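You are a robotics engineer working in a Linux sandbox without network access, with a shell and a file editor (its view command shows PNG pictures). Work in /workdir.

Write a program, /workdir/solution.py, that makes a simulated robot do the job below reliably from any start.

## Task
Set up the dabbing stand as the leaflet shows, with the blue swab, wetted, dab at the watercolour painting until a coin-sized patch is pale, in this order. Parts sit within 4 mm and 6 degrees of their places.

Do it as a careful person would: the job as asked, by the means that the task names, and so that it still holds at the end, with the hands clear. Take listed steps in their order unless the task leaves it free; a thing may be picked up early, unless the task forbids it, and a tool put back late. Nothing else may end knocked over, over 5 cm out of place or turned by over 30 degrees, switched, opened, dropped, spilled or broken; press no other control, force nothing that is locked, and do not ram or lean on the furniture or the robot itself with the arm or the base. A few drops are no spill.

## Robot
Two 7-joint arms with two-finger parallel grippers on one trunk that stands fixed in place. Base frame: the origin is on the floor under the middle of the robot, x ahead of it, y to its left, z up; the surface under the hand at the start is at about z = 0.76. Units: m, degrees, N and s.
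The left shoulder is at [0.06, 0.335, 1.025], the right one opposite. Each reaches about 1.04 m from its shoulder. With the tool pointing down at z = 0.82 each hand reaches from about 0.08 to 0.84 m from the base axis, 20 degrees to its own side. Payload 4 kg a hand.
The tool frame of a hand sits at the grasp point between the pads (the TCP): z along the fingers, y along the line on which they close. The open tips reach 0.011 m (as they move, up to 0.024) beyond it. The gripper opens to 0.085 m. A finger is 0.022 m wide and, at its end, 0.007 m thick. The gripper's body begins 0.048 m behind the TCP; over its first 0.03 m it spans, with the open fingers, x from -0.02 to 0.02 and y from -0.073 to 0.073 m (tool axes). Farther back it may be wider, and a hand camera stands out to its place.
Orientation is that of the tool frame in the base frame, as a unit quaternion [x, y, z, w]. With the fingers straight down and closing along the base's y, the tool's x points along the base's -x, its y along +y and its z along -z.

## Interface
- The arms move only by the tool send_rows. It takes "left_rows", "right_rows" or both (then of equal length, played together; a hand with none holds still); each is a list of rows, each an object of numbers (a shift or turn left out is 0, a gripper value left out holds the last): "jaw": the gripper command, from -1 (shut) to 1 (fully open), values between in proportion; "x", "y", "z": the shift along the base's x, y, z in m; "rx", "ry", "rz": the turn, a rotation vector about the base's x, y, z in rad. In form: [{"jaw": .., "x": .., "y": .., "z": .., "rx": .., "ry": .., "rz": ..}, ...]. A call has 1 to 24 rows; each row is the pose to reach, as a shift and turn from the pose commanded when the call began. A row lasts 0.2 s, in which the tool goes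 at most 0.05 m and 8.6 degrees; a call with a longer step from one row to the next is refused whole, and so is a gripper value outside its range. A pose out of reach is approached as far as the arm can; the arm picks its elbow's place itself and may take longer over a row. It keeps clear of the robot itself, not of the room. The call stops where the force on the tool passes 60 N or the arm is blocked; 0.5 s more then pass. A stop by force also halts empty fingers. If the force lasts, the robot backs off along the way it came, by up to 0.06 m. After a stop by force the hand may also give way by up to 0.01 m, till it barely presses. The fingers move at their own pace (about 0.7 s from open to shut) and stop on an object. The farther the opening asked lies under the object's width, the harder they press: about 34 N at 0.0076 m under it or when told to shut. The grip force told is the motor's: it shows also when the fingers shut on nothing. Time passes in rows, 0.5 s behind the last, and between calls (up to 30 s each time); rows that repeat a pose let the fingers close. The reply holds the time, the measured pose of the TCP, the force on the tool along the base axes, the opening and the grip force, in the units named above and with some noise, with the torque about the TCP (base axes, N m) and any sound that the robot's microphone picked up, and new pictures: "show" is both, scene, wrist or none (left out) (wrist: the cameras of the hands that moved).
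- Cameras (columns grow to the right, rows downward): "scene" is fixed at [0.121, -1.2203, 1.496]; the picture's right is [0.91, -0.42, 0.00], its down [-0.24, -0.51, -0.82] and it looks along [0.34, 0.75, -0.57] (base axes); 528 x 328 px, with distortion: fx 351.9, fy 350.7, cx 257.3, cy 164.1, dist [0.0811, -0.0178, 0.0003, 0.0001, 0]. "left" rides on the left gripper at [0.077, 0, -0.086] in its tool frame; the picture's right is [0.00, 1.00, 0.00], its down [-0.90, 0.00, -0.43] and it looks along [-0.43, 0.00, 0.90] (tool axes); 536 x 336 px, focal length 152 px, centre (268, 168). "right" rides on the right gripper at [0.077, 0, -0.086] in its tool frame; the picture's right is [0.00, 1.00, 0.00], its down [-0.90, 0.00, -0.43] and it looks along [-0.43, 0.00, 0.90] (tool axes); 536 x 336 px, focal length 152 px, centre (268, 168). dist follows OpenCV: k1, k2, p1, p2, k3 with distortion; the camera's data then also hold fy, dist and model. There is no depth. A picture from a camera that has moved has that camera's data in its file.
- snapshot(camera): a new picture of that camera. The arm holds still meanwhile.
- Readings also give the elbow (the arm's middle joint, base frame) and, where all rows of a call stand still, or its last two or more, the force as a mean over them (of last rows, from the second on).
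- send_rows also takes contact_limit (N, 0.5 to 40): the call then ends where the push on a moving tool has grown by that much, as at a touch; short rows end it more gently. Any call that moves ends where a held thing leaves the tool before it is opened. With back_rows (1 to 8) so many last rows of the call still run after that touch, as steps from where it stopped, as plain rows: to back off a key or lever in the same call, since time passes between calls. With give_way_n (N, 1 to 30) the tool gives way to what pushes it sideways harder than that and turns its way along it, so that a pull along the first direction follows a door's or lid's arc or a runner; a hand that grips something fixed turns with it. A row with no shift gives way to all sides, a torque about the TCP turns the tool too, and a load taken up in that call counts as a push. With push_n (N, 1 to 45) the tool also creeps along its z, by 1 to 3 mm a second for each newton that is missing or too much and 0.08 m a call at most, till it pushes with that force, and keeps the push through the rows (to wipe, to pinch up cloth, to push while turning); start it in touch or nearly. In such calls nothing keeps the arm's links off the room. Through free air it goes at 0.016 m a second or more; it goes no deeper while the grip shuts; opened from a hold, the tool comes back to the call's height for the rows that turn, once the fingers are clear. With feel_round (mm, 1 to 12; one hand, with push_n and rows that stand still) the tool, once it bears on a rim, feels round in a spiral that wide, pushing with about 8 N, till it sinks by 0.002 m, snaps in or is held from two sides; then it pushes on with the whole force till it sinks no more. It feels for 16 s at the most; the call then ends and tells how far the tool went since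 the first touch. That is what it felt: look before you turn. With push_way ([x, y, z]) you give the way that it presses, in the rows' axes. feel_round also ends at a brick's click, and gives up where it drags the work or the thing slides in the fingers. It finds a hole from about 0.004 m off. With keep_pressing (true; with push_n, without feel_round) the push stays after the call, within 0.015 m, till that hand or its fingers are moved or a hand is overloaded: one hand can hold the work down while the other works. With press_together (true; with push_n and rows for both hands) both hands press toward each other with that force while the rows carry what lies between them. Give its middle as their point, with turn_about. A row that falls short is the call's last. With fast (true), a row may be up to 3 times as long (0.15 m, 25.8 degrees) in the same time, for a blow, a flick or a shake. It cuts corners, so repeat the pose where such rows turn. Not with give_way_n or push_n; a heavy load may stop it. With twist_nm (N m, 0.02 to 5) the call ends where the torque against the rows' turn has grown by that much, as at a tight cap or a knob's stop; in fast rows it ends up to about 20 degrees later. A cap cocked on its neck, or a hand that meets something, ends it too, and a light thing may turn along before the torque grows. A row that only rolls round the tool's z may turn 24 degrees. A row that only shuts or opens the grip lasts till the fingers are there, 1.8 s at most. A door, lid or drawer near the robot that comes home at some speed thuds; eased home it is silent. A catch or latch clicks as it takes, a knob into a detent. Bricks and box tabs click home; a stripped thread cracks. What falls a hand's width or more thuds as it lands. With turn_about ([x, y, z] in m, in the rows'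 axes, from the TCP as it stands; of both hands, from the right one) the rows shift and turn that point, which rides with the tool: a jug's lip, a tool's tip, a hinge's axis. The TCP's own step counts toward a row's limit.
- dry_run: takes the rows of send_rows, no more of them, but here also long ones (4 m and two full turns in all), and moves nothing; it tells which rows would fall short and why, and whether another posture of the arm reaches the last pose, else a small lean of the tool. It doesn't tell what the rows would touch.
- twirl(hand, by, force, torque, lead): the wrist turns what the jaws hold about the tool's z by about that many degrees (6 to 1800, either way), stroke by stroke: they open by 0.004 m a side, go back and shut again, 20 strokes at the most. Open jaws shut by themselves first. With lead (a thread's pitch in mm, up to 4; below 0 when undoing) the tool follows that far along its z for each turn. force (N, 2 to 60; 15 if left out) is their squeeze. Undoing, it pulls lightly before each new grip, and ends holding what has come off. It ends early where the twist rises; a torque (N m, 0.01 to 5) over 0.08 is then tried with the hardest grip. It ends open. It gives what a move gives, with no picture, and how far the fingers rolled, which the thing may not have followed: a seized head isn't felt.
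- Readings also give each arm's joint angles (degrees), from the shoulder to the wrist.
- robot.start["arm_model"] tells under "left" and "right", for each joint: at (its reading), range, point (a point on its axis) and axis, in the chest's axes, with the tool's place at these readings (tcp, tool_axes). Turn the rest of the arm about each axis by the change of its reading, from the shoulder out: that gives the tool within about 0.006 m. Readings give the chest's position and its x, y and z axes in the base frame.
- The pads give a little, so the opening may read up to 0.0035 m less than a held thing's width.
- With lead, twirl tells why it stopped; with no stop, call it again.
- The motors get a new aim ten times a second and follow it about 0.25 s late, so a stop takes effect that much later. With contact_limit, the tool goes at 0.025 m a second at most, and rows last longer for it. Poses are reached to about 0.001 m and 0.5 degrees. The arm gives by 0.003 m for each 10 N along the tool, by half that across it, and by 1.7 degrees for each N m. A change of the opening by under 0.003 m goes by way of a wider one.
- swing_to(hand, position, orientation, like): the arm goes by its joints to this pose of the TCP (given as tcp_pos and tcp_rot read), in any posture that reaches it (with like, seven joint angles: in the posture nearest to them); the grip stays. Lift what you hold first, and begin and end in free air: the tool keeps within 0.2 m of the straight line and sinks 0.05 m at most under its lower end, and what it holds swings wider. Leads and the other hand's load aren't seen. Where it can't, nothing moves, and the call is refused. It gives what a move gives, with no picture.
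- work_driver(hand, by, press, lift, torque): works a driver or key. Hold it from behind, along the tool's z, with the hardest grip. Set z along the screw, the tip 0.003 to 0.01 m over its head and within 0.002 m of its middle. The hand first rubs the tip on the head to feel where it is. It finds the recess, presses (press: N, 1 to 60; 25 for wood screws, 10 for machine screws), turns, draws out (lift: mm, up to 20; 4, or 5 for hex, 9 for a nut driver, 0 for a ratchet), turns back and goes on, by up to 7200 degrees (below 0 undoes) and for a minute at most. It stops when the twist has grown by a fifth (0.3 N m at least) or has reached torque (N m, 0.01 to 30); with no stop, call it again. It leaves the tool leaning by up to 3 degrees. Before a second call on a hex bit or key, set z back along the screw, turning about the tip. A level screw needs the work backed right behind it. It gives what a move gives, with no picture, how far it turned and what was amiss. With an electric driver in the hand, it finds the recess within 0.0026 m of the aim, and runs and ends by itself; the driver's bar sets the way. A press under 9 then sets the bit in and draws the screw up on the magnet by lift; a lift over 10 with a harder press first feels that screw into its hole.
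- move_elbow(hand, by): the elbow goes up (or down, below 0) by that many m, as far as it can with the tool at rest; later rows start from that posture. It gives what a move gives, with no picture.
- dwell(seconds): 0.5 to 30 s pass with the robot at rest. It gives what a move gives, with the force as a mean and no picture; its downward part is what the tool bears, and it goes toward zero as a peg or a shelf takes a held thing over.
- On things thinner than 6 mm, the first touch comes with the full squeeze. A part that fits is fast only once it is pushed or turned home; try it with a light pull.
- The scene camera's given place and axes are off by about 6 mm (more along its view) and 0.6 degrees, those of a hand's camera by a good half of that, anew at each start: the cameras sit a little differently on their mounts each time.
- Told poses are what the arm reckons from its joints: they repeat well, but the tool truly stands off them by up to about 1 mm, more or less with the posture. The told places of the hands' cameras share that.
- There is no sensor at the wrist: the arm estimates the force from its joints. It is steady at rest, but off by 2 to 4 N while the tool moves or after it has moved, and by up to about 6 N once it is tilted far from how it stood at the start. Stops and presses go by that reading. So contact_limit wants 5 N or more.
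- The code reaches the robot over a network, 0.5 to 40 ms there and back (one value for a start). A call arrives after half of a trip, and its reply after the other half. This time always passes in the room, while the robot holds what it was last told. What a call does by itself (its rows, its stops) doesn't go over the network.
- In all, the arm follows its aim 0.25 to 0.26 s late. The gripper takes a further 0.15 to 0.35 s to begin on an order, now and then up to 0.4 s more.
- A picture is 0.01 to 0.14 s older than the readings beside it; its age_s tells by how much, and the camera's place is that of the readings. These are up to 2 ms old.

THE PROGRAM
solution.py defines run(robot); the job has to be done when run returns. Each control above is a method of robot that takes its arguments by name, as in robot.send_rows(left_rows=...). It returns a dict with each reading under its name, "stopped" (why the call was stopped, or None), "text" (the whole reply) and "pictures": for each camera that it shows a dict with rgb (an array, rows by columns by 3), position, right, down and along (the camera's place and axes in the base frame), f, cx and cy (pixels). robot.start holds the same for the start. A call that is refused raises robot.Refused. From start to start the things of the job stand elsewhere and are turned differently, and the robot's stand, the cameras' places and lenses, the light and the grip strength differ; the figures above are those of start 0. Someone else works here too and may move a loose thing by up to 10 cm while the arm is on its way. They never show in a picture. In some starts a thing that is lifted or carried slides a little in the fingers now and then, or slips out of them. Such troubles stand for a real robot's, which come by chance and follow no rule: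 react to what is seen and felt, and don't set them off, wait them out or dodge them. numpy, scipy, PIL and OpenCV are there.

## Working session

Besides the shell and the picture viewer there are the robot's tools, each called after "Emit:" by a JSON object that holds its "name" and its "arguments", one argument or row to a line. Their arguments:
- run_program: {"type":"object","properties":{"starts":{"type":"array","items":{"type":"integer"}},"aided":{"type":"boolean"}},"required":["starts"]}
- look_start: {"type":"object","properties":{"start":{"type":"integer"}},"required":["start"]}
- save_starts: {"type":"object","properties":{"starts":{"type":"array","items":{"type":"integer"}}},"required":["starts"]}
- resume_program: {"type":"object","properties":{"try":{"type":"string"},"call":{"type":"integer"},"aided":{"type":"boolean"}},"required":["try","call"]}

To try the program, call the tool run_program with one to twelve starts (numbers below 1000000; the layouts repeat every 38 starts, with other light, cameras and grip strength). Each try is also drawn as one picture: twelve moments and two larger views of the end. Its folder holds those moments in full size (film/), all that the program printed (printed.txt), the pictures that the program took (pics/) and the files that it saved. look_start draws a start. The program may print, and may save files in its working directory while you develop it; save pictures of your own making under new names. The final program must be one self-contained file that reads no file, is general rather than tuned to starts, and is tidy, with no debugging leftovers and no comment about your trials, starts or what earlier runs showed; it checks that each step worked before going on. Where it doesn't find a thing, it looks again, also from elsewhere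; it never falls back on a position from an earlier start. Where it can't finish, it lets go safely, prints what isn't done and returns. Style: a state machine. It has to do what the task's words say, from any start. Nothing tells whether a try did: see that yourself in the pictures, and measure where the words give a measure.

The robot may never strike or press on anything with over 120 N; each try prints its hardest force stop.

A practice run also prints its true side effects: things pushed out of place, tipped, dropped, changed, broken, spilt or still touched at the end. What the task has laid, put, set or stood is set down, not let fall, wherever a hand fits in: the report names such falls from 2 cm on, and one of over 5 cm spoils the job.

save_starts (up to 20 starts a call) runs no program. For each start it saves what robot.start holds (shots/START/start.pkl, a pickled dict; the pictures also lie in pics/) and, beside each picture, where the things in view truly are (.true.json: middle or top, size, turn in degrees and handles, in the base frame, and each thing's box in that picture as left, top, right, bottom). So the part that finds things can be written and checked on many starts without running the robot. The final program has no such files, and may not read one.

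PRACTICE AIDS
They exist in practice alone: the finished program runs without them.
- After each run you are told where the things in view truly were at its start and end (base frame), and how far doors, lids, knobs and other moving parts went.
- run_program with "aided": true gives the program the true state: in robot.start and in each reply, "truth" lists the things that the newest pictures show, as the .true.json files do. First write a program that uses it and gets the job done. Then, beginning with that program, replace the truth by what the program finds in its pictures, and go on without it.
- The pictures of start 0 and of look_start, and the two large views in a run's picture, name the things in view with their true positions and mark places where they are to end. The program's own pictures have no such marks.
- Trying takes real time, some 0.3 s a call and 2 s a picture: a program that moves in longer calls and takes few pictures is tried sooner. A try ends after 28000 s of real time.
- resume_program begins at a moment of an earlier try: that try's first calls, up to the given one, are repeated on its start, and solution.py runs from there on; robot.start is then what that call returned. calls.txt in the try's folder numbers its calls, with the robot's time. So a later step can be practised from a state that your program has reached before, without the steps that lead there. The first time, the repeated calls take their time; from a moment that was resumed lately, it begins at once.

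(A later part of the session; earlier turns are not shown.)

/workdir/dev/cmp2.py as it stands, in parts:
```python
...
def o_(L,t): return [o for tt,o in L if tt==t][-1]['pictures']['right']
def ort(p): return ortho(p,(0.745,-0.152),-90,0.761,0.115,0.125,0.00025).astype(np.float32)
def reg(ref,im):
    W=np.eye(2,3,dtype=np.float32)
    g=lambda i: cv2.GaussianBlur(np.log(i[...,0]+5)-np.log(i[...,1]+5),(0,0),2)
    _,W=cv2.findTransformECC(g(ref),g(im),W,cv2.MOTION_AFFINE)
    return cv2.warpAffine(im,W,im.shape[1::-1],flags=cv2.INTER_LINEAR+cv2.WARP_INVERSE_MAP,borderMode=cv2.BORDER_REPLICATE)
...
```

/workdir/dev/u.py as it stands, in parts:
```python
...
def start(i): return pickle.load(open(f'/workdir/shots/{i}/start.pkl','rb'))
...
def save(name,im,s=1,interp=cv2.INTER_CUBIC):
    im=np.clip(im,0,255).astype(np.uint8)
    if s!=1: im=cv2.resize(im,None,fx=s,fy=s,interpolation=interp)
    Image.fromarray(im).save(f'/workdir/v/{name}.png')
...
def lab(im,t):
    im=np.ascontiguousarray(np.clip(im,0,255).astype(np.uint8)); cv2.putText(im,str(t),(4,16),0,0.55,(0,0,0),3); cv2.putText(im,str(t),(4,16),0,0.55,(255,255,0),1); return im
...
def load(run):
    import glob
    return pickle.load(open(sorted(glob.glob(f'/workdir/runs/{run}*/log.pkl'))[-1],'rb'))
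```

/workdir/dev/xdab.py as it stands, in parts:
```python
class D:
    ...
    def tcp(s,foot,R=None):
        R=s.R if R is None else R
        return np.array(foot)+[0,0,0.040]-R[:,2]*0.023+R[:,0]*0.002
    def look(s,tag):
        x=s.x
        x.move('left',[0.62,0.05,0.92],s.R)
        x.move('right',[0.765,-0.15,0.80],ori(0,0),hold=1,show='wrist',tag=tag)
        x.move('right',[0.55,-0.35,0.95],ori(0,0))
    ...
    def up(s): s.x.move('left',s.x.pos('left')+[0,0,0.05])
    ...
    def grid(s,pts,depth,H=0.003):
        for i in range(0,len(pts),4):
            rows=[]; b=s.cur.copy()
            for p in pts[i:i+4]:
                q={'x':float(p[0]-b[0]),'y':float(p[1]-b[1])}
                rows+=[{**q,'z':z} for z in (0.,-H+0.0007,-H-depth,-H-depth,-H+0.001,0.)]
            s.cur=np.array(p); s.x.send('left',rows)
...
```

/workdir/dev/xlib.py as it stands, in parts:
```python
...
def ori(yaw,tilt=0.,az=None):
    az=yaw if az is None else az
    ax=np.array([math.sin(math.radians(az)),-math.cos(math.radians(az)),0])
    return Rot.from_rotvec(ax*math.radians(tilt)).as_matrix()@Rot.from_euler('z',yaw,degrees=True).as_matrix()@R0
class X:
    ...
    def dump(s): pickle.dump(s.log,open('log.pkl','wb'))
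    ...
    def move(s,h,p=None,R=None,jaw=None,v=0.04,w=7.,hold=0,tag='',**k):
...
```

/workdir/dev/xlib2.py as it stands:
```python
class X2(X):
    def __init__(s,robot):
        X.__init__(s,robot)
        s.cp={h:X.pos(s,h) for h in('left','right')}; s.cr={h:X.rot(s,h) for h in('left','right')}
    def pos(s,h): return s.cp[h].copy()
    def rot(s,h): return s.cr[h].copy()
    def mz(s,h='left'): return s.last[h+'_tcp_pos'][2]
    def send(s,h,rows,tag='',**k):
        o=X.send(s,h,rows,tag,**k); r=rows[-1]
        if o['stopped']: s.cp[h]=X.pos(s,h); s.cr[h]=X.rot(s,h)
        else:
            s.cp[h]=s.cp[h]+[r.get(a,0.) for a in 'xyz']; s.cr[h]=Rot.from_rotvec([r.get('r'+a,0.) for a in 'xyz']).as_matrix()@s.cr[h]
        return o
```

View /workdir/v/a.png

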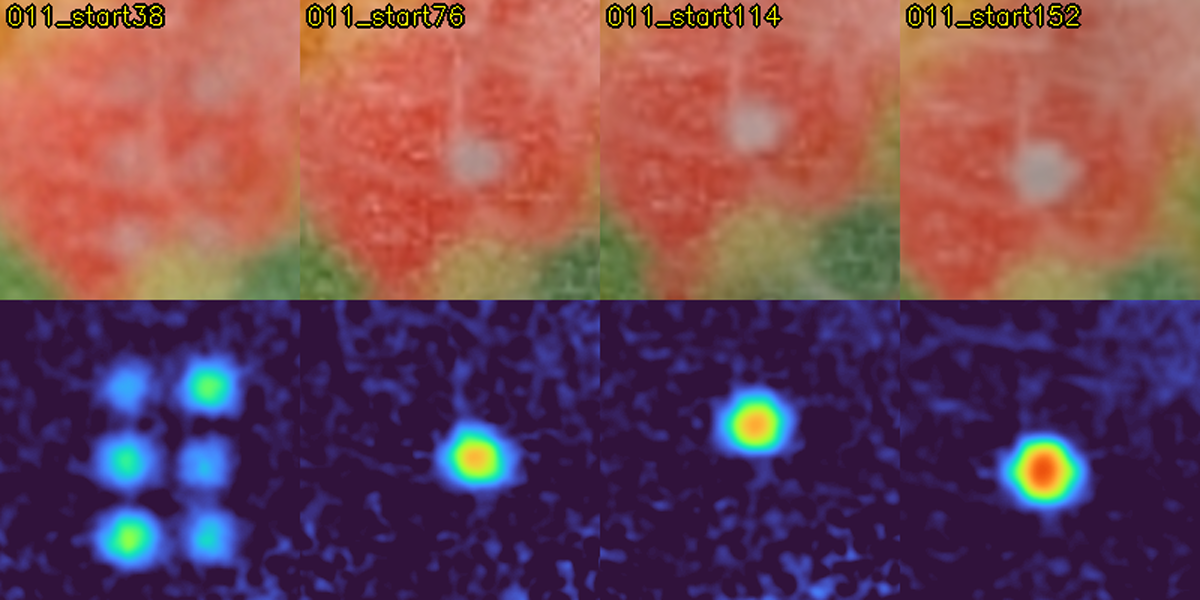

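Emit:
{"name": "save_starts", "arguments": {
  "starts": [190,228]
}}

```text
shots/190: start.pkl, pics/000_scene.true.json, pics/000_right.true.json, pics/000_left.true.json
shots/228: start.pkl, pics/000_scene.true.json, pics/000_right.true.json, pics/000_left.true.json
```

```bash
cd /workdir/dev; python3 -c "
from u import *
K={start(i)['left_tcp_pos'][0]:k for i,k in zip((0,38,76,114,152,190,228),('s08','s04','s15','p8.0','p7.2','p6.5','p5.8'))}
print(K); open('keys.py','w').write('KEYS=%r\n'%K)
"
cat > e9.py <<'EOF'
def run(robot):
    x=X2(robot); d=D(x)
    key=KEYS[robot.start['left_tcp_pos'][0]]
    try:
        x.move('right',[0.55,-0.35,0.95],ori(0,0))
        R=ori(0,35); z=R[:,2]
        g=d.tcp([0.780,0.289,0.766],R)
        x.move('left',[0.6,0.3,0.95],R)
        x.move('left',g-z*0.05,R,jaw=-0.3)
        x.move('left',g,R,v=0.01,hold=1)
        o=x.send('left',[{'jaw':-1}]*2); w=o['left_grip_width']
        x.move('left',g+[0,0,0.04],R,v=0.01,show='wrist',tag='lift')
        x.move('left',g+[-0.05,-0.05,0.09],R)
        d.look('l0')
        B=np.array([0.464,0.027,0.766])
        def rinse(n=3,show=None):
            k={'show':'wrist'} if show else {}
            x.move('left',d.tcp(B+[0,0,0.075]),d.R,v=0.048,tag='dirty',**k)
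            one=[{'z':-0.055},{'z':-0.055,'y':0.011},{'z':-0.055,'y':-0.011},{'z':-0.055},{'z':-0.032},{'z':-0.032}]
            x.send('left',[{'z':-0.03}]+one*n+[{'z':0.}],tag='clean',**k)
        def over(px,py,h=0.003):
            p=d.tcp([px,py,0.79]); x.move('left',p,d.R,v=0.048); p[2]=zc+h; x.move('left',p,d.R,v=0.012)
        def dabs(n,depth,hold=2):
            one=[{'z':-0.0023}]+[{'z':-0.003-depth}]*hold+[{'z':-0.002},{'z':0.}]
            rows=one*n; m=(24//len(one))*len(one)
            while rows: x.send('left',rows[:m]); rows=rows[m:]
        rinse(1); zc=0.8184; over(0.790,-0.195)
        x.move('left',x.pos('left')-[0,0,0.0045],v=0.001,hold=1); zc=x.mz(); print(key,'w',w,'stall',zc)
        d.up()
        if key[0]=='s':
            dep={'s08':0.0008,'s04':0.0004,'s15':0.0015}[key]
            ns=(7,8,9,10,11) if key=='s15' else (9,11,13,16,20)
            spots=[(0.735,-0.145),(0.750,-0.145),(0.765,-0.145),(0.742,-0.130),(0.757,-0.130)]
            for p,n in zip(spots,ns):
                rinse(1); over(*p); dabs(n,dep); d.up()
        else:
            a=float(key[1:])/1000/math.sqrt(7)
            P={k:[] for k in range(7)}
            for i in range(-9,10):
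                for j in range(-9,10):
                    p=(a*(i+j/2),a*j*0.866)
                    if math.hypot(*p)<0.0127: P[(i+3*j)%7].append(p)
            print(key,sum(map(len,P.values())))
            for k in range(7):
                rest=P[k]; an=k*2.4; cur=(0.02*math.cos(an),0.02*math.sin(an)); tour=[]
                while rest:
                    cur=min(rest,key=lambda p:math.dist(p,cur)); rest.remove(cur); tour.append(cur)
                rinse(3,show=k in(1,2,6)); over(0.752+tour[0][0],-0.137+tour[0][1]); d.cur=np.array(tour[0]); d.grid(tour,0.0008); d.up()
                if k==3: d.look('h')
        d.look('l1')
    finally: x.dump()
EOF
cat xlib.py xlib2.py xdab.py keys.py e9.py > ../solution.py
```

```text
{0.4397: 's08', 0.5039: 's04', 0.4438: 's15', 0.5085: 'p8.0', 0.4376: 'p7.2', 0.4979: 'p6.5', 0.4305: 'p5.8'}
```

Emit:
{"name": "run_program", "arguments": {
  "starts": [0,38,76,114,152,190,228]
}}

```text
start 0: the program ran to its end; ended at 158 s after 63 calls; force stops 0; side effects: harm booked: scuffed mm2 (painting, law paint: 0.0 to 9.0); picture: runs/013_start0/film.png
truly, at the start (base frame, m): stone dabbing stand middle [0.473, -0.099, 0.772], turned 4.0 degrees; pink blotting block middle [0.309, -0.175, 0.774], turned 93.0 degrees; yellow rinse cup middle [0.322, -0.268, 0.782], turned 142.0 degrees; blue water cup middle [0.464, 0.027, 0.788], turned 136.0 degrees; black swab pot middle [0.491, -0.27, 0.78], turned -53.0 degrees; blue swab middle [0.78, 0.289, 0.803], turned -79.0 degrees; watercolour painting middle [0.729, -0.222, 0.761], its own corners [[0.627, -0.073, 0.76], [0.627, -0.37, 0.76], [0.83, -0.37, 0.76], [0.83, -0.073, 0.76]], 100% lying open; bottom strip of masking tape middle [0.627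, -0.156, 0.76], its own corners [[0.615, -0.065, 0.76], [0.615, -0.246, 0.76], [0.639, -0.245, 0.761], [0.638, -0.065, 0.76]], 100% lying open; yellow cup board middle [0.439, -0.378, 0.765], turned -94.0 degrees; blue cup board middle [0.439, 0.041, 0.765], turned -87.0 degrees; folded paper towel middle [0.643, -0.338, 0.763], its own corners [[0.567, -0.391, 0.761], [0.638, -0.433, 0.761], [0.636, -0.432, 0.761], [0.566, -0.39, 0.761]], 35% lying open; used cotton swab middle [0.699, -0.111, 0.765], turned -62.0 degrees; pencil sketch of a flower middle [0.706, -0.366, 0.76], its own corners [[0.578, -0.236, 0.76], [0.545, -0.448, 0.76], [0.83, -0.497, 0.76], [0.869, -0.279, 0.76]], 100% lying open; left strip of masking tape middle [0.744, -0.076, 0.761], its own corners [[0.616, -0.064, 0.76], [0.616, -0.089, 0.76], [0.867, -0.086, 0.76], [0.876, -0.063, 0.76]], 100% lying open; watercolour paint box middle [0.753, 0.009, 0.767], turned -89.0 degrees; paint box lid middle [0.75, 0.161, 0.763], turned to 180.0 degrees (shut 0.0, open 180.0)
truly, at the end (base frame, m): stone dabbing stand middle [0.473, -0.099, 0.772], turned 4.0 degrees; pink blotting block middle [0.309, -0.175, 0.774], turned 93.0 degrees; yellow rinse cup middle [0.322, -0.268, 0.782], turned 142.0 degrees; blue water cup middle [0.464, 0.027, 0.788], turned 136.0 degrees; black swab pot middle [0.491, -0.27, 0.78], turned -53.0 degrees; blue swab middle [0.632, 0.041, 0.899], turned -99.0 degrees; watercolour painting middle [0.729, -0.222, 0.761], its own corners [[0.627, -0.073, 0.76], [0.627, -0.37, 0.76], [0.83, -0.37, 0.76], [0.83, -0.073, 0.76]], 100% lying open; watercolour paint box middle [0.753, 0.009, 0.767], turned -89.0 degrees; folded paper towel middle [0.643, -0.338, 0.763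], its own corners [[0.567, -0.391, 0.761], [0.638, -0.433, 0.761], [0.636, -0.432, 0.761], [0.566, -0.39, 0.761]], 35% lying open; round brush no. 6 middle [0.761, 0.07, 0.77], turned -1.0 degrees; yellow cup board middle [0.439, -0.378, 0.765], turned -94.0 degrees; paint box lid middle [0.75, 0.161, 0.763], turned to 180.0 degrees (shut 0.0, open 180.0); used cotton swab middle [0.698, -0.111, 0.765], turned -63.0 degrees; left strip of masking tape middle [0.744, -0.076, 0.761], its own corners [[0.616, -0.064, 0.76], [0.616, -0.089, 0.76], [0.867, -0.086, 0.76], [0.876, -0.063, 0.76]], 100% lying open; blue cup board middle [0.439, 0.041, 0.765], turned -87.0 degrees; pencil sketch of a flower middle [0.706, -0.366, 0.76], its own corners [[0.578, -0.236, 0.76], [0.545, -0.448, 0.76], [0.83, -0.497, 0.76], [0.869, -0.279, 0.76]], 100% lying open
truly, parts that move: paint box lid turns from 0 (shut) to 180 (open) degrees: 180 at the start, 180 to 180 on the way, 180 at the end
s08 w 0.0029 stall 0.8175

start 38: the program ran to its end; ended at 163 s after 63 calls; force stops 0; side effects: none; picture: runs/013_start38/film.png
truly, at the start (base frame, m): stone dabbing stand middle [0.473, -0.1, 0.772], turned 4.0 degrees; pink blotting block middle [0.309, -0.175, 0.774], turned 93.0 degrees; yellow rinse cup middle [0.322, -0.268, 0.782], turned 142.0 degrees; blue water cup middle [0.464, 0.027, 0.788], turned 136.0 degrees; black swab pot middle [0.491, -0.27, 0.78], turned -53.0 degrees; blue swab middle [0.78, 0.289, 0.803], turned -79.0 degrees; watercolour painting middle [0.729, -0.222, 0.761], its own corners [[0.627, -0.074, 0.76], [0.627, -0.37, 0.76], [0.83, -0.37, 0.76], [0.83, -0.074, 0.76]], 100% lying open; yellow cup board middle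 [0.439, -0.378, 0.765], turned -94.0 degrees; folded paper towel middle [0.643, -0.338, 0.763], its own corners [[0.567, -0.391, 0.761], [0.638, -0.434, 0.761], [0.636, -0.432, 0.761], [0.566, -0.39, 0.761]], 35% lying open; blue cup board middle [0.439, 0.041, 0.765], turned -87.0 degrees; bottom strip of masking tape middle [0.627, -0.156, 0.76], its own corners [[0.615, -0.066, 0.76], [0.615, -0.246, 0.76], [0.639, -0.245, 0.761], [0.638, -0.066, 0.76]], 100% lying open; pencil sketch of a flower middle [0.705, -0.366, 0.76], its own corners [[0.578, -0.236, 0.76], [0.545, -0.448, 0.76], [0.83, -0.497, 0.76], [0.869, -0.279, 0.76]], 100% lying open; paint box lid middle [0.75, 0.161, 0.763], turned to 180.0 degrees (shut 0.0, open 180.0); stone swab holder middle [0.78, 0.289, 0.772], turned -79.0 degrees; round brush no. 6 middle [0.761, 0.07, 0.77], turned -1.0 degrees; painting rag middle [0.647, 0.458, 0.761], its own corners [[0.528, 0.576, 0.761], [0.536, 0.339, 0.761], [0.757, 0.344, 0.761], [0.75, 0.581, 0.761]], 100% lying open
truly, at the end (base frame, m): stone dabbing stand middle [0.473, -0.1, 0.772], turned 4.0 degrees; pink blotting block middle [0.309, -0.175, 0.774], turned 93.0 degrees; yellow rinse cup middle [0.322, -0.268, 0.782], turned 142.0 degrees; blue water cup middle [0.464, 0.027, 0.788], turned 136.0 degrees; black swab pot middle [0.491, -0.27, 0.78], turned -53.0 degrees; blue swab middle [0.632, 0.041, 0.899], turned -98.0 degrees; watercolour painting middle [0.729, -0.222, 0.761], its own corners [[0.627, -0.074, 0.76], [0.627, -0.37, 0.76], [0.83, -0.37, 0.76], [0.83, -0.074, 0.76]], 100% lying open; watercolour paint box middle [0.753, 0.009, 0.767], turned -89.0 degrees; folded paper towel middle [0.643, -0.338, 0.763], its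 own corners [[0.567, -0.391, 0.761], [0.638, -0.434, 0.761], [0.636, -0.432, 0.761], [0.566, -0.39, 0.761]], 35% lying open; round brush no. 6 middle [0.761, 0.07, 0.77], turned -1.0 degrees; yellow cup board middle [0.439, -0.378, 0.765], turned -94.0 degrees; paint box lid middle [0.75, 0.161, 0.763], turned to 180.0 degrees (shut 0.0, open 180.0); used cotton swab middle [0.698, -0.111, 0.766], turned -63.0 degrees; left strip of masking tape middle [0.744, -0.076, 0.761], its own corners [[0.616, -0.064, 0.76], [0.616, -0.089, 0.76], [0.867, -0.086, 0.76], [0.876, -0.063, 0.76]], 100% lying open; blue cup board middle [0.439, 0.041, 0.765], turned -87.0 degrees; pencil sketch of a flower middle [0.705, -0.366, 0.76], its own corners [[0.578, -0.236, 0.76], [0.545, -0.448, 0.76], [0.83, -0.497, 0.76], [0.869, -0.279, 0.76]], 100% lying open
truly, parts that move: paint box lid turns from 0 (shut) to 180 (open) degrees: 180 at the start, 180 to 180 on the way, 180 at the end; mister's pump head slides from 0 (shut) to 5 (open) mm: -0 at the start, -0 to -0 on the way, -0 at the end
s04 w 0.0029 stall 0.8178

start 76: the program ran to its end; ended at 142 s after 57 calls; force stops 0; side effects: harm booked: scuffed mm2 (painting, law paint: 0.0 to 9.0); picture: runs/013_start76/film.png
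truly, at the start (base frame, m): stone dabbing stand middle [0.473, -0.1, 0.772], turned 4.0 degrees; pink blotting block middle [0.309, -0.175, 0.774], turned 93.0 degrees; yellow rinse cup middle [0.322, -0.268, 0.782], turned 142.0 degrees; blue water cup middle [0.464, 0.027, 0.788], turned 136.0 degrees; black swab pot middle [0.491, -0.27, 0.78], turned -53.0 degrees; watercolour painting middle [0.729, -0.222, 0.761], its own corners [[0.627, -0.074, 0.76], [0.627, -0.37, 0.76], [0.83, -0.37, 0.76], [0.83, -0.074, 0.76]], 100% lying open; blue cup board middle [0.439, 0.041, 0.765], turned -87.0 degrees; yellow cup board middle [0.439, -0.378, 0.765], turned -94.0 degrees; bottom strip of masking tape middle [0.627, -0.156, 0.76], its own corners [[0.615, -0.066, 0.76], [0.615, -0.246, 0.76], [0.639, -0.245, 0.761], [0.638, -0.066, 0.76]], 100% lying open; paint box lid middle [0.75, 0.161, 0.763], turned to 180.0 degrees (shut 0.0, open 180.0); round brush no. 6 middle [0.761, 0.07, 0.77], turned -1.0 degrees; watercolour paint box middle [0.753, 0.009, 0.767], turned -89.0 degrees; folded paper towel middle [0.643, -0.338, 0.763], its own corners [[0.567, -0.391, 0.761], [0.638, -0.434, 0.761], [0.636, -0.432, 0.761], [0.566, -0.39, 0.761]], 35% lying open
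truly, at the end (base frame, m): stone dabbing stand middle [0.473, -0.1, 0.772], turned 4.0 degrees; pink blotting block middle [0.309, -0.175, 0.774], turned 93.0 degrees; yellow rinse cup middle [0.322, -0.268, 0.782], turned 142.0 degrees; blue water cup middle [0.464, 0.027, 0.788], turned 136.0 degrees; black swab pot middle [0.491, -0.27, 0.78], turned -53.0 degrees; blue swab middle [0.632, 0.041, 0.899], turned -100.0 degrees; watercolour painting middle [0.729, -0.222, 0.761], its own corners [[0.627, -0.074, 0.76], [0.627, -0.37, 0.76], [0.83, -0.37, 0.76], [0.83, -0.074, 0.76]], 100% lying open; watercolour paint box middle [0.753, 0.009, 0.767], turned -89.0 degrees; folded paper towel middle [0.643, -0.338, 0.763], its own corners [[0.567, -0.391, 0.761], [0.638, -0.434, 0.761], [0.636, -0.432, 0.761], [0.566, -0.39, 0.761]], 35% lying open; round brush no. 6 middle [0.761, 0.07, 0.77], turned -1.0 degrees; yellow cup board middle [0.439, -0.378, 0.765], turned -94.0 degrees; paint box lid middle [0.75, 0.161, 0.763], turned to 180.0 degrees (shut 0.0, open 180.0); used cotton swab middle [0.699, -0.111, 0.766], turned -63.0 degrees; left strip of masking tape middle [0.744, -0.076, 0.761], its own corners [[0.616, -0.064, 0.76], [0.616, -0.089, 0.76], [0.867, -0.086, 0.76], [0.876, -0.063, 0.76]], 100% lying open; blue cup board middle [0.439, 0.041, 0.765], turned -87.0 degrees; pencil sketch of a flower middle [0.705, -0.366, 0.76], its own corners [[0.578, -0.236, 0.76], [0.545, -0.448, 0.76], [0.83, -0.497, 0.76], [0.869, -0.279, 0.76]], 100% lying open
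truly, parts that move: paint box lid turns from 0 (shut) to 180 (open) degrees: 180 at the start, 180 to 180 on the way, 180 at the end
s15 w 0.0027 stall 0.8174

start 114: the program ran to its end; ended at 214 s after 77 calls; force stops 0; side effects: none; picture: runs/013_start114/film.png
truly, at the start (base frame, m): stone dabbing stand middle [0.473, -0.1, 0.772], turned 4.0 degrees; pink blotting block middle [0.309, -0.175, 0.774], turned 93.0 degrees; yellow rinse cup middle [0.322, -0.268, 0.782], turned 142.0 degrees; blue water cup middle [0.464, 0.027, 0.788], turned 136.0 degrees; black swab pot middle [0.491, -0.27, 0.78], turned -53.0 degrees; blue swab middle [0.78, 0.289, 0.803], turned -79.0 degrees; watercolour painting middle [0.729, -0.222, 0.761], its own corners [[0.627, -0.074, 0.76], [0.627, -0.37, 0.76], [0.83, -0.37, 0.76], [0.83, -0.074, 0.76]], 100% lying open; yellow cup board middle [0.439, -0.378, 0.765], turned -94.0 degrees; bottom strip of masking tape middle [0.627, -0.156, 0.76], its own corners [[0.615, -0.066, 0.76], [0.615, -0.246, 0.76], [0.639, -0.245, 0.761], [0.638, -0.066, 0.76]], 100% lying open; blue cup board middle [0.439, 0.041, 0.765], turned -87.0 degrees; folded paper towel middle [0.643, -0.338, 0.763], its own corners [[0.567, -0.391, 0.761], [0.638, -0.434, 0.761], [0.636, -0.432, 0.761], [0.566, -0.39, 0.761]], 35% lying open; paint box lid middle [0.75, 0.161, 0.763], turned to 180.0 degrees (shut 0.0, open 180.0); pencil sketch of a flower middle [0.705, -0.366, 0.76], its own corners [[0.578, -0.236, 0.76], [0.545, -0.448, 0.76], [0.83, -0.497, 0.76], [0.869, -0.279, 0.76]], 100% lying open; used cotton swab middle [0.699, -0.111, 0.765], turned -62.0 degrees; round brush no. 6 middle [0.761,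 0.07, 0.77], turned -1.0 degrees; stone swab holder middle [0.78, 0.289, 0.772], turned -79.0 degrees
truly, at the end (base frame, m): stone dabbing stand middle [0.473, -0.1, 0.772], turned 4.0 degrees; pink blotting block middle [0.309, -0.175, 0.774], turned 93.0 degrees; yellow rinse cup middle [0.322, -0.268, 0.782], turned 142.0 degrees; blue water cup middle [0.464, 0.027, 0.788], turned 136.0 degrees; black swab pot middle [0.491, -0.27, 0.78], turned -53.0 degrees; blue swab middle [0.632, 0.041, 0.898], turned -99.0 degrees; watercolour painting middle [0.729, -0.222, 0.761], its own corners [[0.627, -0.074, 0.76], [0.627, -0.37, 0.76], [0.83, -0.37, 0.76], [0.83, -0.074, 0.76]], 100% lying open; watercolour paint box middle [0.753, 0.009, 0.767], turned -89.0 degrees; folded paper towel middle [0.643, -0.338, 0.763], its own corners [[0.567, -0.391, 0.761], [0.638, -0.434, 0.761], [0.636, -0.432, 0.761], [0.566, -0.39, 0.761]], 35% lying open; round brush no. 6 middle [0.761, 0.07, 0.77], turned -1.0 degrees; yellow cup board middle [0.439, -0.378, 0.765], turned -94.0 degrees; paint box lid middle [0.75, 0.161, 0.763], turned to 180.0 degrees (shut 0.0, open 180.0); used cotton swab middle [0.699, -0.111, 0.766], turned -62.0 degrees; left strip of masking tape middle [0.744, -0.076, 0.761], its own corners [[0.616, -0.064, 0.76], [0.616, -0.089, 0.76], [0.867, -0.086, 0.76], [0.876, -0.063, 0.76]], 100% lying open; blue cup board middle [0.439, 0.041, 0.765], turned -87.0 degrees; pencil sketch of a flower middle [0.705, -0.366, 0.76], its own corners [[0.578, -0.236, 0.76], [0.545, -0.448, 0.76], [0.83, -0.497, 0.76], [0.869, -0.279, 0.76]], 100% lying open
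truly, parts that move: paint box lid turns from 0 (shut) to 180 (open) degrees: 180 at the start, 180 to 180 on the way, 180 at the end; mister's pump head slides from 0 (shut) to 5 (open) mm: -0 at the start, -0 to -0 on the way, -0 at the end
p8.0 w 0.0027 stall 0.8184
p8.0 61

start 152: the program ran to its end; ended at 237 s after 79 calls; force stops 0; side effects: harm booked: scuffed mm2 (painting, law paint: 0.0 to 9.0); picture: runs/013_start152/film.png
truly, at the start (base frame, m): stone dabbing stand middle [0.473, -0.1, 0.772], turned 4.0 degrees; pink blotting block middle [0.309, -0.175, 0.774], turned 93.0 degrees; yellow rinse cup middle [0.322, -0.268, 0.782], turned 142.0 degrees; blue water cup middle [0.464, 0.027, 0.788], turned 136.0 degrees; black swab pot middle [0.491, -0.27, 0.78], turned -53.0 degrees; watercolour painting middle [0.729, -0.222, 0.761], its own corners [[0.627, -0.074, 0.76], [0.627, -0.37, 0.76], [0.83, -0.37, 0.76], [0.83, -0.074, 0.76]], 100% lying open; blue cup board middle [0.439, 0.041, 0.765], turned -87.0 degrees; yellow cup board middle [0.439, -0.378, 0.765], turned -94.0 degrees; folded paper towel middle [0.643, -0.338, 0.763], its own corners [[0.567, -0.391, 0.761], [0.638, -0.434, 0.761], [0.636, -0.432, 0.761], [0.566, -0.39, 0.761]], 35% lying open; paint box lid middle [0.75, 0.161, 0.763], turned to 180.0 degrees (shut 0.0, open 180.0); round brush no. 6 middle [0.761, 0.07, 0.77], turned -1.0 degrees
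truly, at the end (base frame, m): stone dabbing stand middle [0.473, -0.1, 0.772], turned 4.0 degrees; pink blotting block middle [0.309, -0.175, 0.774], turned 93.0 degrees; yellow rinse cup middle [0.322, -0.268, 0.782], turned 142.0 degrees; blue water cup middle [0.464, 0.027, 0.788], turned 136.0 degrees; black swab pot middle [0.491, -0.27, 0.78], turned -53.0 degrees; blue swab middle [0.631, 0.041, 0.899], turned -98.0 degrees; watercolour painting middle [0.729, -0.222, 0.761], its own corners [[0.627, -0.074, 0.76], [0.627, -0.37, 0.76], [0.83, -0.37, 0.76], [0.83, -0.074, 0.76]], 100% lying open; watercolour paint box middle [0.753, 0.009, 0.767], turned -89.0 degrees; folded paper towel middle [0.643, -0.338, 0.763], its own corners [[0.567, -0.391, 0.761], [0.638, -0.434, 0.761], [0.636, -0.432, 0.761], [0.566, -0.39, 0.761]], 35% lying open; round brush no. 6 middle [0.761, 0.07, 0.77], turned -1.0 degrees; yellow cup board middle [0.439, -0.378, 0.765], turned -94.0 degrees; paint box lid middle [0.75, 0.161, 0.763], turned to 180.0 degrees (shut 0.0, open 180.0); used cotton swab middle [0.698, -0.111, 0.765], turned -63.0 degrees; left strip of masking tape middle [0.744, -0.076, 0.761], its own corners [[0.616, -0.064, 0.76], [0.616, -0.089, 0.76], [0.867, -0.086, 0.76], [0.876, -0.063, 0.76]], 100% lying open; blue cup board middle [0.439, 0.041, 0.765], turned -87.0 degrees; pencil sketch of a flower middle [0.705, -0.366, 0.76], its own corners [[0.578, -0.236, 0.76], [0.545, -0.448, 0.76], [0.83, -0.497, 0.76], [0.869, -0.279, 0.76]], 100% lying open
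truly, parts that move: paint box lid turns from 0 (shut) to 180 (open) degrees: 180 at the start, 180 to 180 on the way, 180 at the end
p7.2 w 0.0029 stall 0.8179
p7.2 85

start 190: the program ran to its end; ended at 256 s after 85 calls; force stops 0; side effects: harm booked: scuffed mm2 (painting, law paint: 0.0 to 9.0); picture: runs/013_start190/film.png
truly, at the start (base frame, m): stone dabbing stand middle [0.473, -0.1, 0.772], turned 4.0 degrees; pink blotting block middle [0.309, -0.175, 0.774], turned 93.0 degrees; yellow rinse cup middle [0.322, -0.268, 0.782], turned 142.0 degrees; blue water cup middle [0.464, 0.027, 0.788], turned 136.0 degrees; black swab pot middle [0.491, -0.27, 0.78], turned -53.0 degrees; blue swab middle [0.78, 0.289, 0.803], turned -79.0 degrees; watercolour painting middle [0.729, -0.222, 0.761], its own corners [[0.627, -0.074, 0.76], [0.627, -0.37, 0.76], [0.83, -0.37, 0.76], [0.83, -0.074, 0.76]], 100% lying open; yellow cup board middle [0.439, -0.378, 0.765], turned -94.0 degrees; blue cup board middle [0.439, 0.041, 0.765], turned -87.0 degrees; bottom strip of masking tape middle [0.627, -0.156, 0.76], its own corners [[0.615, -0.066, 0.76], [0.615, -0.246, 0.76], [0.639, -0.245, 0.761], [0.638, -0.066, 0.76]], 100% lying open; folded paper towel middle [0.643, -0.338, 0.763], its own corners [[0.567, -0.391, 0.761], [0.638, -0.434, 0.761], [0.636, -0.432, 0.761], [0.566, -0.39, 0.761]], 35% lying open; paint box lid middle [0.75, 0.161, 0.763], turned to 180.0 degrees (shut 0.0, open 180.0); pencil sketch of a flower middle [0.705, -0.366, 0.76], its own corners [[0.578, -0.236, 0.76], [0.545, -0.448, 0.76], [0.83, -0.497, 0.76], [0.869, -0.279, 0.76]], 100% lying open; used cotton swab middle [0.699, -0.111,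 0.765], turned -62.0 degrees; stone swab holder middle [0.78, 0.289, 0.772], turned -79.0 degrees; painting rag middle [0.647, 0.458, 0.761], its own corners [[0.528, 0.576, 0.761], [0.536, 0.339, 0.761], [0.757, 0.344, 0.761], [0.75, 0.581, 0.761]], 100% lying open
truly, at the end (base frame, m): stone dabbing stand middle [0.473, -0.1, 0.772], turned 4.0 degrees; pink blotting block middle [0.309, -0.175, 0.774], turned 93.0 degrees; yellow rinse cup middle [0.322, -0.268, 0.782], turned 142.0 degrees; blue water cup middle [0.464, 0.027, 0.788], turned 136.0 degrees; black swab pot middle [0.491, -0.27, 0.78], turned -53.0 degrees; blue swab middle [0.632, 0.04, 0.9], turned -98.0 degrees; watercolour painting middle [0.729, -0.222, 0.761], its own corners [[0.627, -0.074, 0.76], [0.627, -0.37, 0.76], [0.83, -0.37, 0.76], [0.83, -0.074, 0.76]], 100% lying open; watercolour paint box middle [0.753, 0.009, 0.767], turned -89.0 degrees; folded paper towel middle [0.643, -0.338, 0.763], its own corners [[0.567, -0.391, 0.761], [0.638, -0.434, 0.761], [0.636, -0.432, 0.761], [0.566, -0.39, 0.761]], 35% lying open; round brush no. 6 middle [0.761, 0.07, 0.77], turned -1.0 degrees; yellow cup board middle [0.439, -0.378, 0.765], turned -94.0 degrees; paint box lid middle [0.75, 0.161, 0.763], turned to 180.0 degrees (shut 0.0, open 180.0); used cotton swab middle [0.698, -0.111, 0.766], turned -63.0 degrees; left strip of masking tape middle [0.744, -0.076, 0.761], its own corners [[0.616, -0.064, 0.76], [0.616, -0.089, 0.76], [0.867, -0.086, 0.76], [0.876, -0.063, 0.76]], 100% lying open; blue cup board middle [0.439, 0.041, 0.765], turned -87.0 degrees; pencil sketch of a flower middle [0.705, -0.366, 0.76], its own corners [[0.578, -0.236, 0.76], [0.545, -0.448, 0.76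], [0.83, -0.497, 0.76], [0.869, -0.279, 0.76]], 100% lying open
truly, parts that move: paint box lid turns from 0 (shut) to 180 (open) degrees: 180 at the start, 180 to 180 on the way, 180 at the end; mister's pump head slides from 0 (shut) to 5 (open) mm: -0 at the start, -0 to -0 on the way, -0 at the end
p6.5 w 0.0028 stall 0.8172
p6.5 91

start 228: the program ran to its end; ended at 297 s after 92 calls; force stops 0; side effects: harm booked: scuffed mm2 (painting, law paint: 0.0 to 36.0); picture: runs/013_start228/film.png
truly, at the start (base frame, m): stone dabbing stand middle [0.473, -0.1, 0.772], turned 4.0 degrees; pink blotting block middle [0.309, -0.175, 0.774], turned 93.0 degrees; yellow rinse cup middle [0.322, -0.268, 0.782], turned 142.0 degrees; blue water cup middle [0.464, 0.027, 0.788], turned 136.0 degrees; black swab pot middle [0.491, -0.27, 0.78], turned -53.0 degrees; blue swab middle [0.78, 0.289, 0.803], turned -79.0 degrees; watercolour painting middle [0.729, -0.222, 0.761], its own corners [[0.627, -0.074, 0.76], [0.627, -0.37, 0.76], [0.83, -0.37, 0.76], [0.83, -0.074, 0.76]], 100% lying open; bottom strip of masking tape middle [0.627, -0.156, 0.76], its own corners [[0.615, -0.066, 0.76], [0.615, -0.246, 0.76], [0.639, -0.245, 0.761], [0.638, -0.066, 0.76]], 100% lying open; yellow cup board middle [0.439, -0.378, 0.765], turned -94.0 degrees; folded paper towel middle [0.643, -0.338, 0.763], its own corners [[0.567, -0.391, 0.761], [0.638, -0.434, 0.761], [0.636, -0.432, 0.761], [0.566, -0.39, 0.761]], 35% lying open; used cotton swab middle [0.699, -0.111, 0.765], turned -62.0 degrees; blue cup board middle [0.439, 0.041, 0.765], turned -87.0 degrees; pencil sketch of a flower middle [0.705, -0.366, 0.76], its own corners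 [[0.578, -0.236, 0.76], [0.545, -0.448, 0.76], [0.83, -0.497, 0.76], [0.869, -0.279, 0.76]], 100% lying open; left strip of masking tape middle [0.744, -0.076, 0.761], its own corners [[0.616, -0.064, 0.76], [0.616, -0.089, 0.76], [0.867, -0.086, 0.76], [0.876, -0.063, 0.76]], 100% lying open; watercolour paint box middle [0.753, 0.009, 0.767], turned -89.0 degrees; mister's pump head middle [0.896, -0.354, 0.872], slid to -0.0 (shut 0.0, open 0.005)
truly, at the end (base frame, m): stone dabbing stand middle [0.473, -0.1, 0.772], turned 4.0 degrees; pink blotting block middle [0.309, -0.175, 0.774], turned 93.0 degrees; yellow rinse cup middle [0.322, -0.268, 0.782], turned 142.0 degrees; blue water cup middle [0.464, 0.027, 0.788], turned 136.0 degrees; black swab pot middle [0.491, -0.27, 0.78], turned -53.0 degrees; blue swab middle [0.632, 0.04, 0.899], turned -98.0 degrees; watercolour painting middle [0.729, -0.222, 0.761], its own corners [[0.627, -0.074, 0.76], [0.627, -0.37, 0.76], [0.83, -0.37, 0.76], [0.83, -0.074, 0.76]], 100% lying open; watercolour paint box middle [0.753, 0.009, 0.767], turned -89.0 degrees; folded paper towel middle [0.643, -0.338, 0.763], its own corners [[0.567, -0.391, 0.761], [0.638, -0.434, 0.761], [0.636, -0.432, 0.761], [0.566, -0.39, 0.761]], 35% lying open; round brush no. 6 middle [0.761, 0.07, 0.77], turned -1.0 degrees; yellow cup board middle [0.439, -0.378, 0.765], turned -94.0 degrees; paint box lid middle [0.75, 0.161, 0.763], turned to 180.0 degrees (shut 0.0, open 180.0); used cotton swab middle [0.698, -0.111, 0.765], turned -62.0 degrees; left strip of masking tape middle [0.744, -0.076, 0.761], its own corners [[0.616, -0.064, 0.76], [0.616, -0.089, 0.76], [0.867, -0.086, 0.76], [0.876, -0.063, 0.76]], 100% lying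 open; blue cup board middle [0.439, 0.041, 0.765], turned -87.0 degrees; pencil sketch of a flower middle [0.705, -0.366, 0.76], its own corners [[0.578, -0.236, 0.76], [0.545, -0.448, 0.76], [0.83, -0.497, 0.76], [0.869, -0.279, 0.76]], 100% lying open
truly, parts that move: mister's pump head slides from 0 (shut) to 5 (open) mm: -0 at the start, -0 to -0 on the way, -0 at the end; paint box lid turns from 0 (shut) to 180 (open) degrees: 180 at the start, 180 to 180 on the way, 180 at the end
p5.8 w 0.0027 stall 0.8178
p5.8 121
```

```bash
cd /workdir/dev
for r in ../runs/013*; do echo $r $(stat -c %y $r/solution.py | cut -c12-19) $(stat -c %y $r/log.pkl | cut -c12-19); done
cat > cmp3.py <<'EOF'
from u import *
from cmp2 import o_,ort,reg
import sys
ims=[]
for r in sys.argv[1:]:
    r,t=(r+':l1').split(':')[:2]
    L=load(r); ref=ort(o_(L,'l0')); im=reg(ref,ort(o_(L,t))); im*=np.median((ref+1)/(im+1),(0,1))
    ch=lambda i: cv2.GaussianBlur((i.max(2)-i.min(2))/i.max(2),(0,0),2)
    f=1-ch(im)/ch(ref); f-=np.median(f); f=f[110:340,60:290]
    print(r,t,'area mm2 >.3,.4,.5,.6,.7',[int((f>k).sum()/16) for k in (.3,.4,.5,.6,.7)])
    ims.append(np.vstack([lab(im[110:340,60:290],r[4:]),cv2.applyColorMap(np.clip(f*255,0,255).astype(np.uint8),cv2.COLORMAP_TURBO)[...,::-1]]))
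save('a',grid(ims,7))
EOF
python3 cmp3.py 013_start0 013_start38 013_start76 013_start114 013_start152 013_start190 013_start228; python3 -c "
from u import *
for r in ('013_start114','013_start190'):
  out=[]
  for t,o in load(r):
    if t in('dirty','clean'):
        im=o['pictures']['left']['rgb'].astype(float); a=im[158:168,255:281]; k=np.argmax(a[...,0].mean(0)[8:19])+8
        c=a[:,k-1:k+2].reshape(-1,3).mean(0); out.append((t,round(c[1]/c[0],3)))
  print(out)
"
```

```text
../runs/013_start0 12:29:31 12:47:24
../runs/013_start114 12:30:06 12:48:45
../runs/013_start152 12:29:31 12:52:19
../runs/013_start190 12:30:04 12:52:49
../runs/013_start228 12:29:29 12:59:32
../runs/013_start38 12:29:29 12:47:02
../runs/013_start76 12:30:04 12:42:38
013_start0 l1 area mm2 >.3,.4,.5,.6,.7 [173, 84, 8, 0, 0]
013_start38 l1 area mm2 >.3,.4,.5,.6,.7 [275, 181, 96, 28, 0]
013_start76 l1 area mm2 >.3,.4,.5,.6,.7 [208, 128, 57, 2, 0]
013_start114 l1 area mm2 >.3,.4,.5,.6,.7 [568, 493, 413, 300, 100]
013_start152 l1 area mm2 >.3,.4,.5,.6,.7 [694, 620, 536, 386, 125]
013_start190 l1 area mm2 >.3,.4,.5,.6,.7 [641, 556, 460, 332, 26]
013_start228 l1 area mm2 >.3,.4,.5,.6,.7 [751, 666, 574, 450, 209]
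[('dirty', np.float64(0.879)), ('clean', np.float64(0.942)), ('dirty', np.float64(0.981)), ('clean', np.float64(0.938)), ('dirty', np.float64(0.884)), ('clean', np.float64(0.902))]
[('dirty', np.float64(0.773)), ('clean', np.float64(0.92)), ('dirty', np.float64(0.796)), ('clean', np.float64(0.9)), ('dirty', np.float64(0.806)), ('clean', np.float64(0.847))]
```

View /workdir/v/a.png

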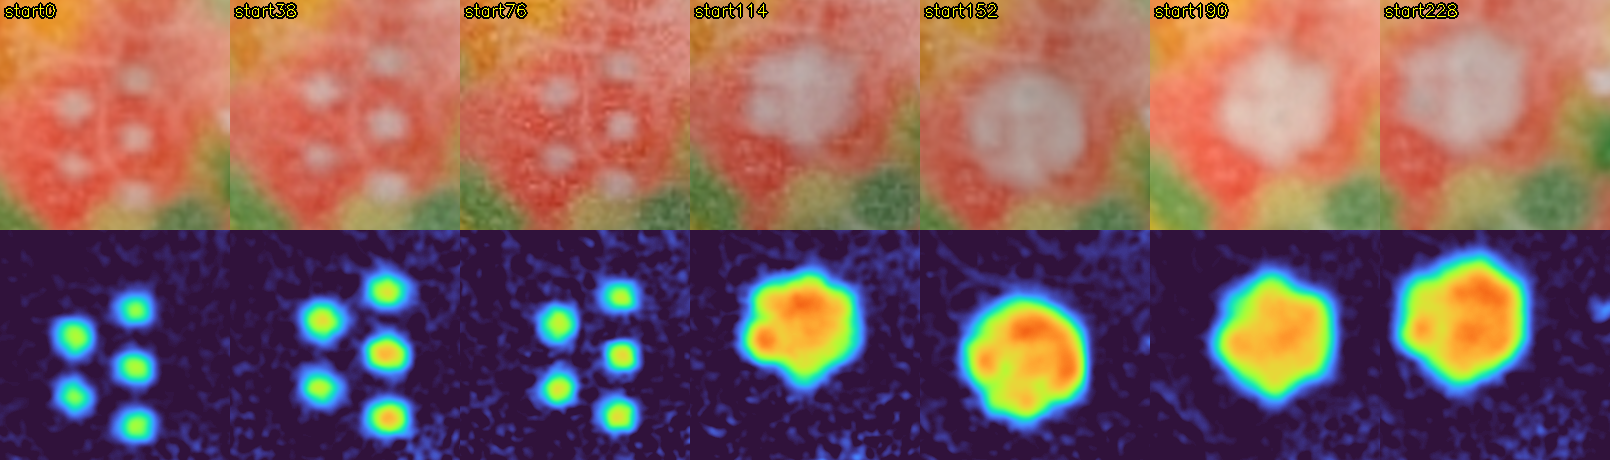

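```bash
cd /workdir/dev
cat > vis.py <<'EOF'
import math
import cv2
import numpy as np
from scipy.spatial.transform import Rotation

UP = np.array([0.0, 0.0, 1.0])


def turn(vector):
    return Rotation.from_rotvec(vector).as_matrix()


def about_z(degrees):
    return turn(UP * math.radians(degrees))


def box_corners(xs, ys, zs):
    return np.array([(x, y, z) for x in xs for y in ys for z in zs])


def tip_reach(width):
    """How far the fingertips reach beyond the TCP at this opening."""
    return 0.024 - 0.013 * (width / 0.085) ** 2.5


class View:
    def __init__(self, reply, hand, mount):
        picture = reply["pictures"][hand]
        self.rgb = np.asarray(picture["rgb"], np.float32)
        self.told_place = np.array(picture["position"], float)
        self.told_axes = np.array([picture[k] for k in ("right", "down", "along")], float).T
        self.focal = picture["f"]
        self.centre = np.array([picture["cx"], picture["cy"]], float) - 0.5
        self.tcp = np.array(reply[hand + "_tcp_pos"], float)
        self.tool = Rotation.from_quat(reply[hand + "_tcp_rot"]).as_matrix()
        self.width = reply[hand + "_grip_width"]
        self.set_mount(mount)
        self.free = self.beside_gripper()

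    def set_mount(self, mount):
        self.place = self.told_place + self.told_axes @ mount[:3]
        self.axes = self.told_axes @ turn(mount[3:6])
        self.f = self.focal * (1 + mount[6])

    def project(self, points):
        local = (points - self.place) @ self.axes
        return self.centre + self.f * local[..., :2] / np.maximum(local[..., 2:], 0.005)

    def cover(self, mask, points, grow=0):
        hull = cv2.convexHull(np.clip(self.project(points), -4000, 4000).round().astype(np.int32))
        cv2.fillConvexPoly(mask, hull, 0)
        if grow:
            cv2.polylines(mask, [hull], True, 0, 2 * grow + 1)

    def beside_gripper(self):
        mask = np.ones(self.rgb.shape[:2], np.uint8)
        half, tip = self.width / 2, tip_reach(self.width)
        pieces = [box_corners((-0.03, 0.03), (-0.04, 0.04), (-0.07, -0.048))]
        for side in (-1, 1):
            pieces.append(box_corners((-0.011, 0.011), (side * half, side * (half + 0.008)), (tip - 0.04, tip)))
            pieces.append(np.vstack([
                box_corners((-0.014, 0.014), (side * (half + 0.003), side * (half + 0.014)), (tip - 0.022,)),
                box_corners((-0.02, 0.02), (side * half, side * (half + 0.03)), (tip - 0.045,)),
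                box_corners((-0.02, 0.02), (side * 0.01, side * (0.05 + half / 2)), (-0.075,))]))
        for piece in pieces:
            self.cover(mask, self.tcp + piece @ self.tool.T, 3)
        return mask

    def sample(self, image, pixels, how=cv2.INTER_LINEAR):
        flat = pixels.reshape(-1, pixels.shape[-2], 2).astype(np.float32)
        values = cv2.remap(image, flat[..., 0], flat[..., 1], how, borderValue=0)
        return values.reshape(pixels.shape[:-1] + image.shape[2:])
EOF
cat > t1.py <<'EOF'
from u import *
from vis import *
ims=[]
for run,tag,h in (('003','stand0','right'),('004','at','left'),('004','lift','left')):
    o=[o for t,o in load(run) if t==tag][0]
    v=View(o,h,np.zeros(7)); im=np.clip(v.rgb*1.6,0,255).astype(np.uint8)
    c,_=cv2.findContours(1-v.free,cv2.RETR_LIST,cv2.CHAIN_APPROX_NONE); cv2.drawContours(im,c,-1,(0,255,0),1); ims.append(im[150:])
save('a',grid(ims,3))
EOF
python3 t1.py
cat > t2.py <<'EOF'
from u import *
from vis import *
from scipy.optimize import least_squares
def rect(cx,cy,a,b,step=0.005,m=0.003,n=None):
    P=[];N=[]
    for (ux,uy,l,d),k in zip(((1,0,a,b),(0,1,b,a),(-1,0,a,b),(0,-1,b,a)),n):
        s=np.linspace(-l+m,l-m,k); P.append(np.c_[cx+ux*s+uy*d,cy+uy*s-ux*d]); N.append(np.tile([uy,-ux],(k,1)))
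    return np.vstack(P),np.vstack(N)
def circ(cx,cy,r,n):
    a=np.arange(n)*2*np.pi/n; N=np.c_[np.cos(a),np.sin(a)]; return N*r+[cx,cy],N
def model(g):
    parts=[rect(0,0,.122,.056,n=(48,22,48,22)),circ(g[0],g[1],g[2],32),circ(g[3],g[4],g[5],32),circ(g[6],g[7],g[8],22),rect(g[9],g[10],g[11],g[12],n=(12,7,12,7))]
    P=np.vstack([p for p,n in parts]); N=np.vstack([n*(1 if i==0 else -1) for i,(p,n) in enumerate(parts)])
    return np.c_[P,0*P[:,0]],np.c_[N,0*P[:,0]]
L=load('003'); V=[View(o,'right',np.zeros(7)) for t,o in L if t.startswith('stand')]
x=np.r_[np.zeros(7),0.473,-0.0995,0.784,4.0,0., -0.084,0,.0265,.084,0,.0265,0,-.028,.0175,0,.025,.0305,.0185,np.zeros(3*len(V))]
sig=np.r_[[.01]*3,[.02]*3,.03,1,1,1e-5,10,1,[1]*13,[0.0003]*(3*len(V))]; x0=x.copy()
def pr(x,i):
    v=V[i]; v.set_mount(x[:7]); P,N=model(x[12:25]); R=about_z(x[10]); W=P@R.T+x[7:10]+x[25+3*i:28+3*i]; T=np.cross(UP,N)@R.T
    p=v.project(W); t=v.project(W+T*1e-4)-p; n=np.c_[t[:,1],-t[:,0]]; n/=np.linalg.norm(n,axis=1)[:,None]
    n*=np.sign(((v.project(W+N@R.T*1e-4)-p)*n).sum(1))[:,None]
    return p,n
for reach in (8,4,2,2,1.5):
    M=[]
    for i,v in enumerate(V):
        p,n=pr(x,i); s=np.arange(-reach-1,reach+1.01,0.25); pix=p[:,None]+s[None,:,None]*n[:,None]
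        g=v.sample(v.rgb[...,1:].mean(2),pix,cv2.INTER_CUBIC); ok=v.sample(v.free,pix,cv2.INTER_NEAREST).min(1)>0
        d=(g[:,:-4]-g[:,4:]); k=d[:,1:-1].argmax(1)+1; r=np.arange(len(p)); a,b,c=d[r,k-1],d[r,k],d[r,k+1]
        off=s[k+2]+0.25*0.5*(a-c)/np.minimum(a-2*b+c,-1e-6); ok&=(b>5)&(b>=a)&(b>=c)
        M.append((p+off[:,None]*n,n,ok))
    def res(x,parts=False):
        o=[(((pr(x,i)[0]-e)*n).sum(1)+x[11])[ok] for i,(e,n,ok) in enumerate(M)]
        return o if parts else np.r_[np.concatenate(o),(x-x0)/sig*0.3]
    x=least_squares(res,x,loss='cauchy',f_scale=max(0.3,reach/6),x_scale='jac').x
    print(reach,[round(float(np.median(abs(r))),3) for r in res(x,True)])
np.set_printoptions(suppress=True,precision=2,linewidth=150)
print('mount mm',x[:3]*1e3,'deg',np.degrees(x[3:6]),'f%',x[6]*100); print('stand',x[7:10]*1e3,x[10],'bias',x[11]); print(x[12:25]*1e3); print(x[25:].reshape(-1,3).T*1e3)
EOF
python3 t2.py
```

```text
8 [0.129, 0.096, 0.121, 0.102, 0.126, 0.137, 0.138]
4 [0.102, 0.077, 0.096, 0.095, 0.097, 0.109, 0.106]
2 [0.096, 0.075, 0.093, 0.092, 0.096, 0.103, 0.105]
2 [0.102, 0.072, 0.099, 0.092, 0.093, 0.101, 0.107]
1.5 [0.098, 0.074, 0.105, 0.086, 0.093, 0.102, 0.102]
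mount mm [-1.47  4.22 -5.7 ] deg [-0.03 -0.28 -0.2 ] f% 0.37478713751231535
stand [473.27 -99.32 784.  ] 3.8841351681949283 bias 0.22087138314078328
[-84.79   0.1   27.07  85.11   0.06  26.95   0.16 -27.89  17.94   0.12  27.02  31.23  19.34]
[[-0.03  0.2  -0.02 -0.09  0.3  -0.01 -0.22]
 [ 0.02  0.07 -0.59 -0.12  0.23 -0.01  0.  ]
 [ 0.17 -0.16 -0.19  0.15  0.48 -0.09 -0.04]]
```

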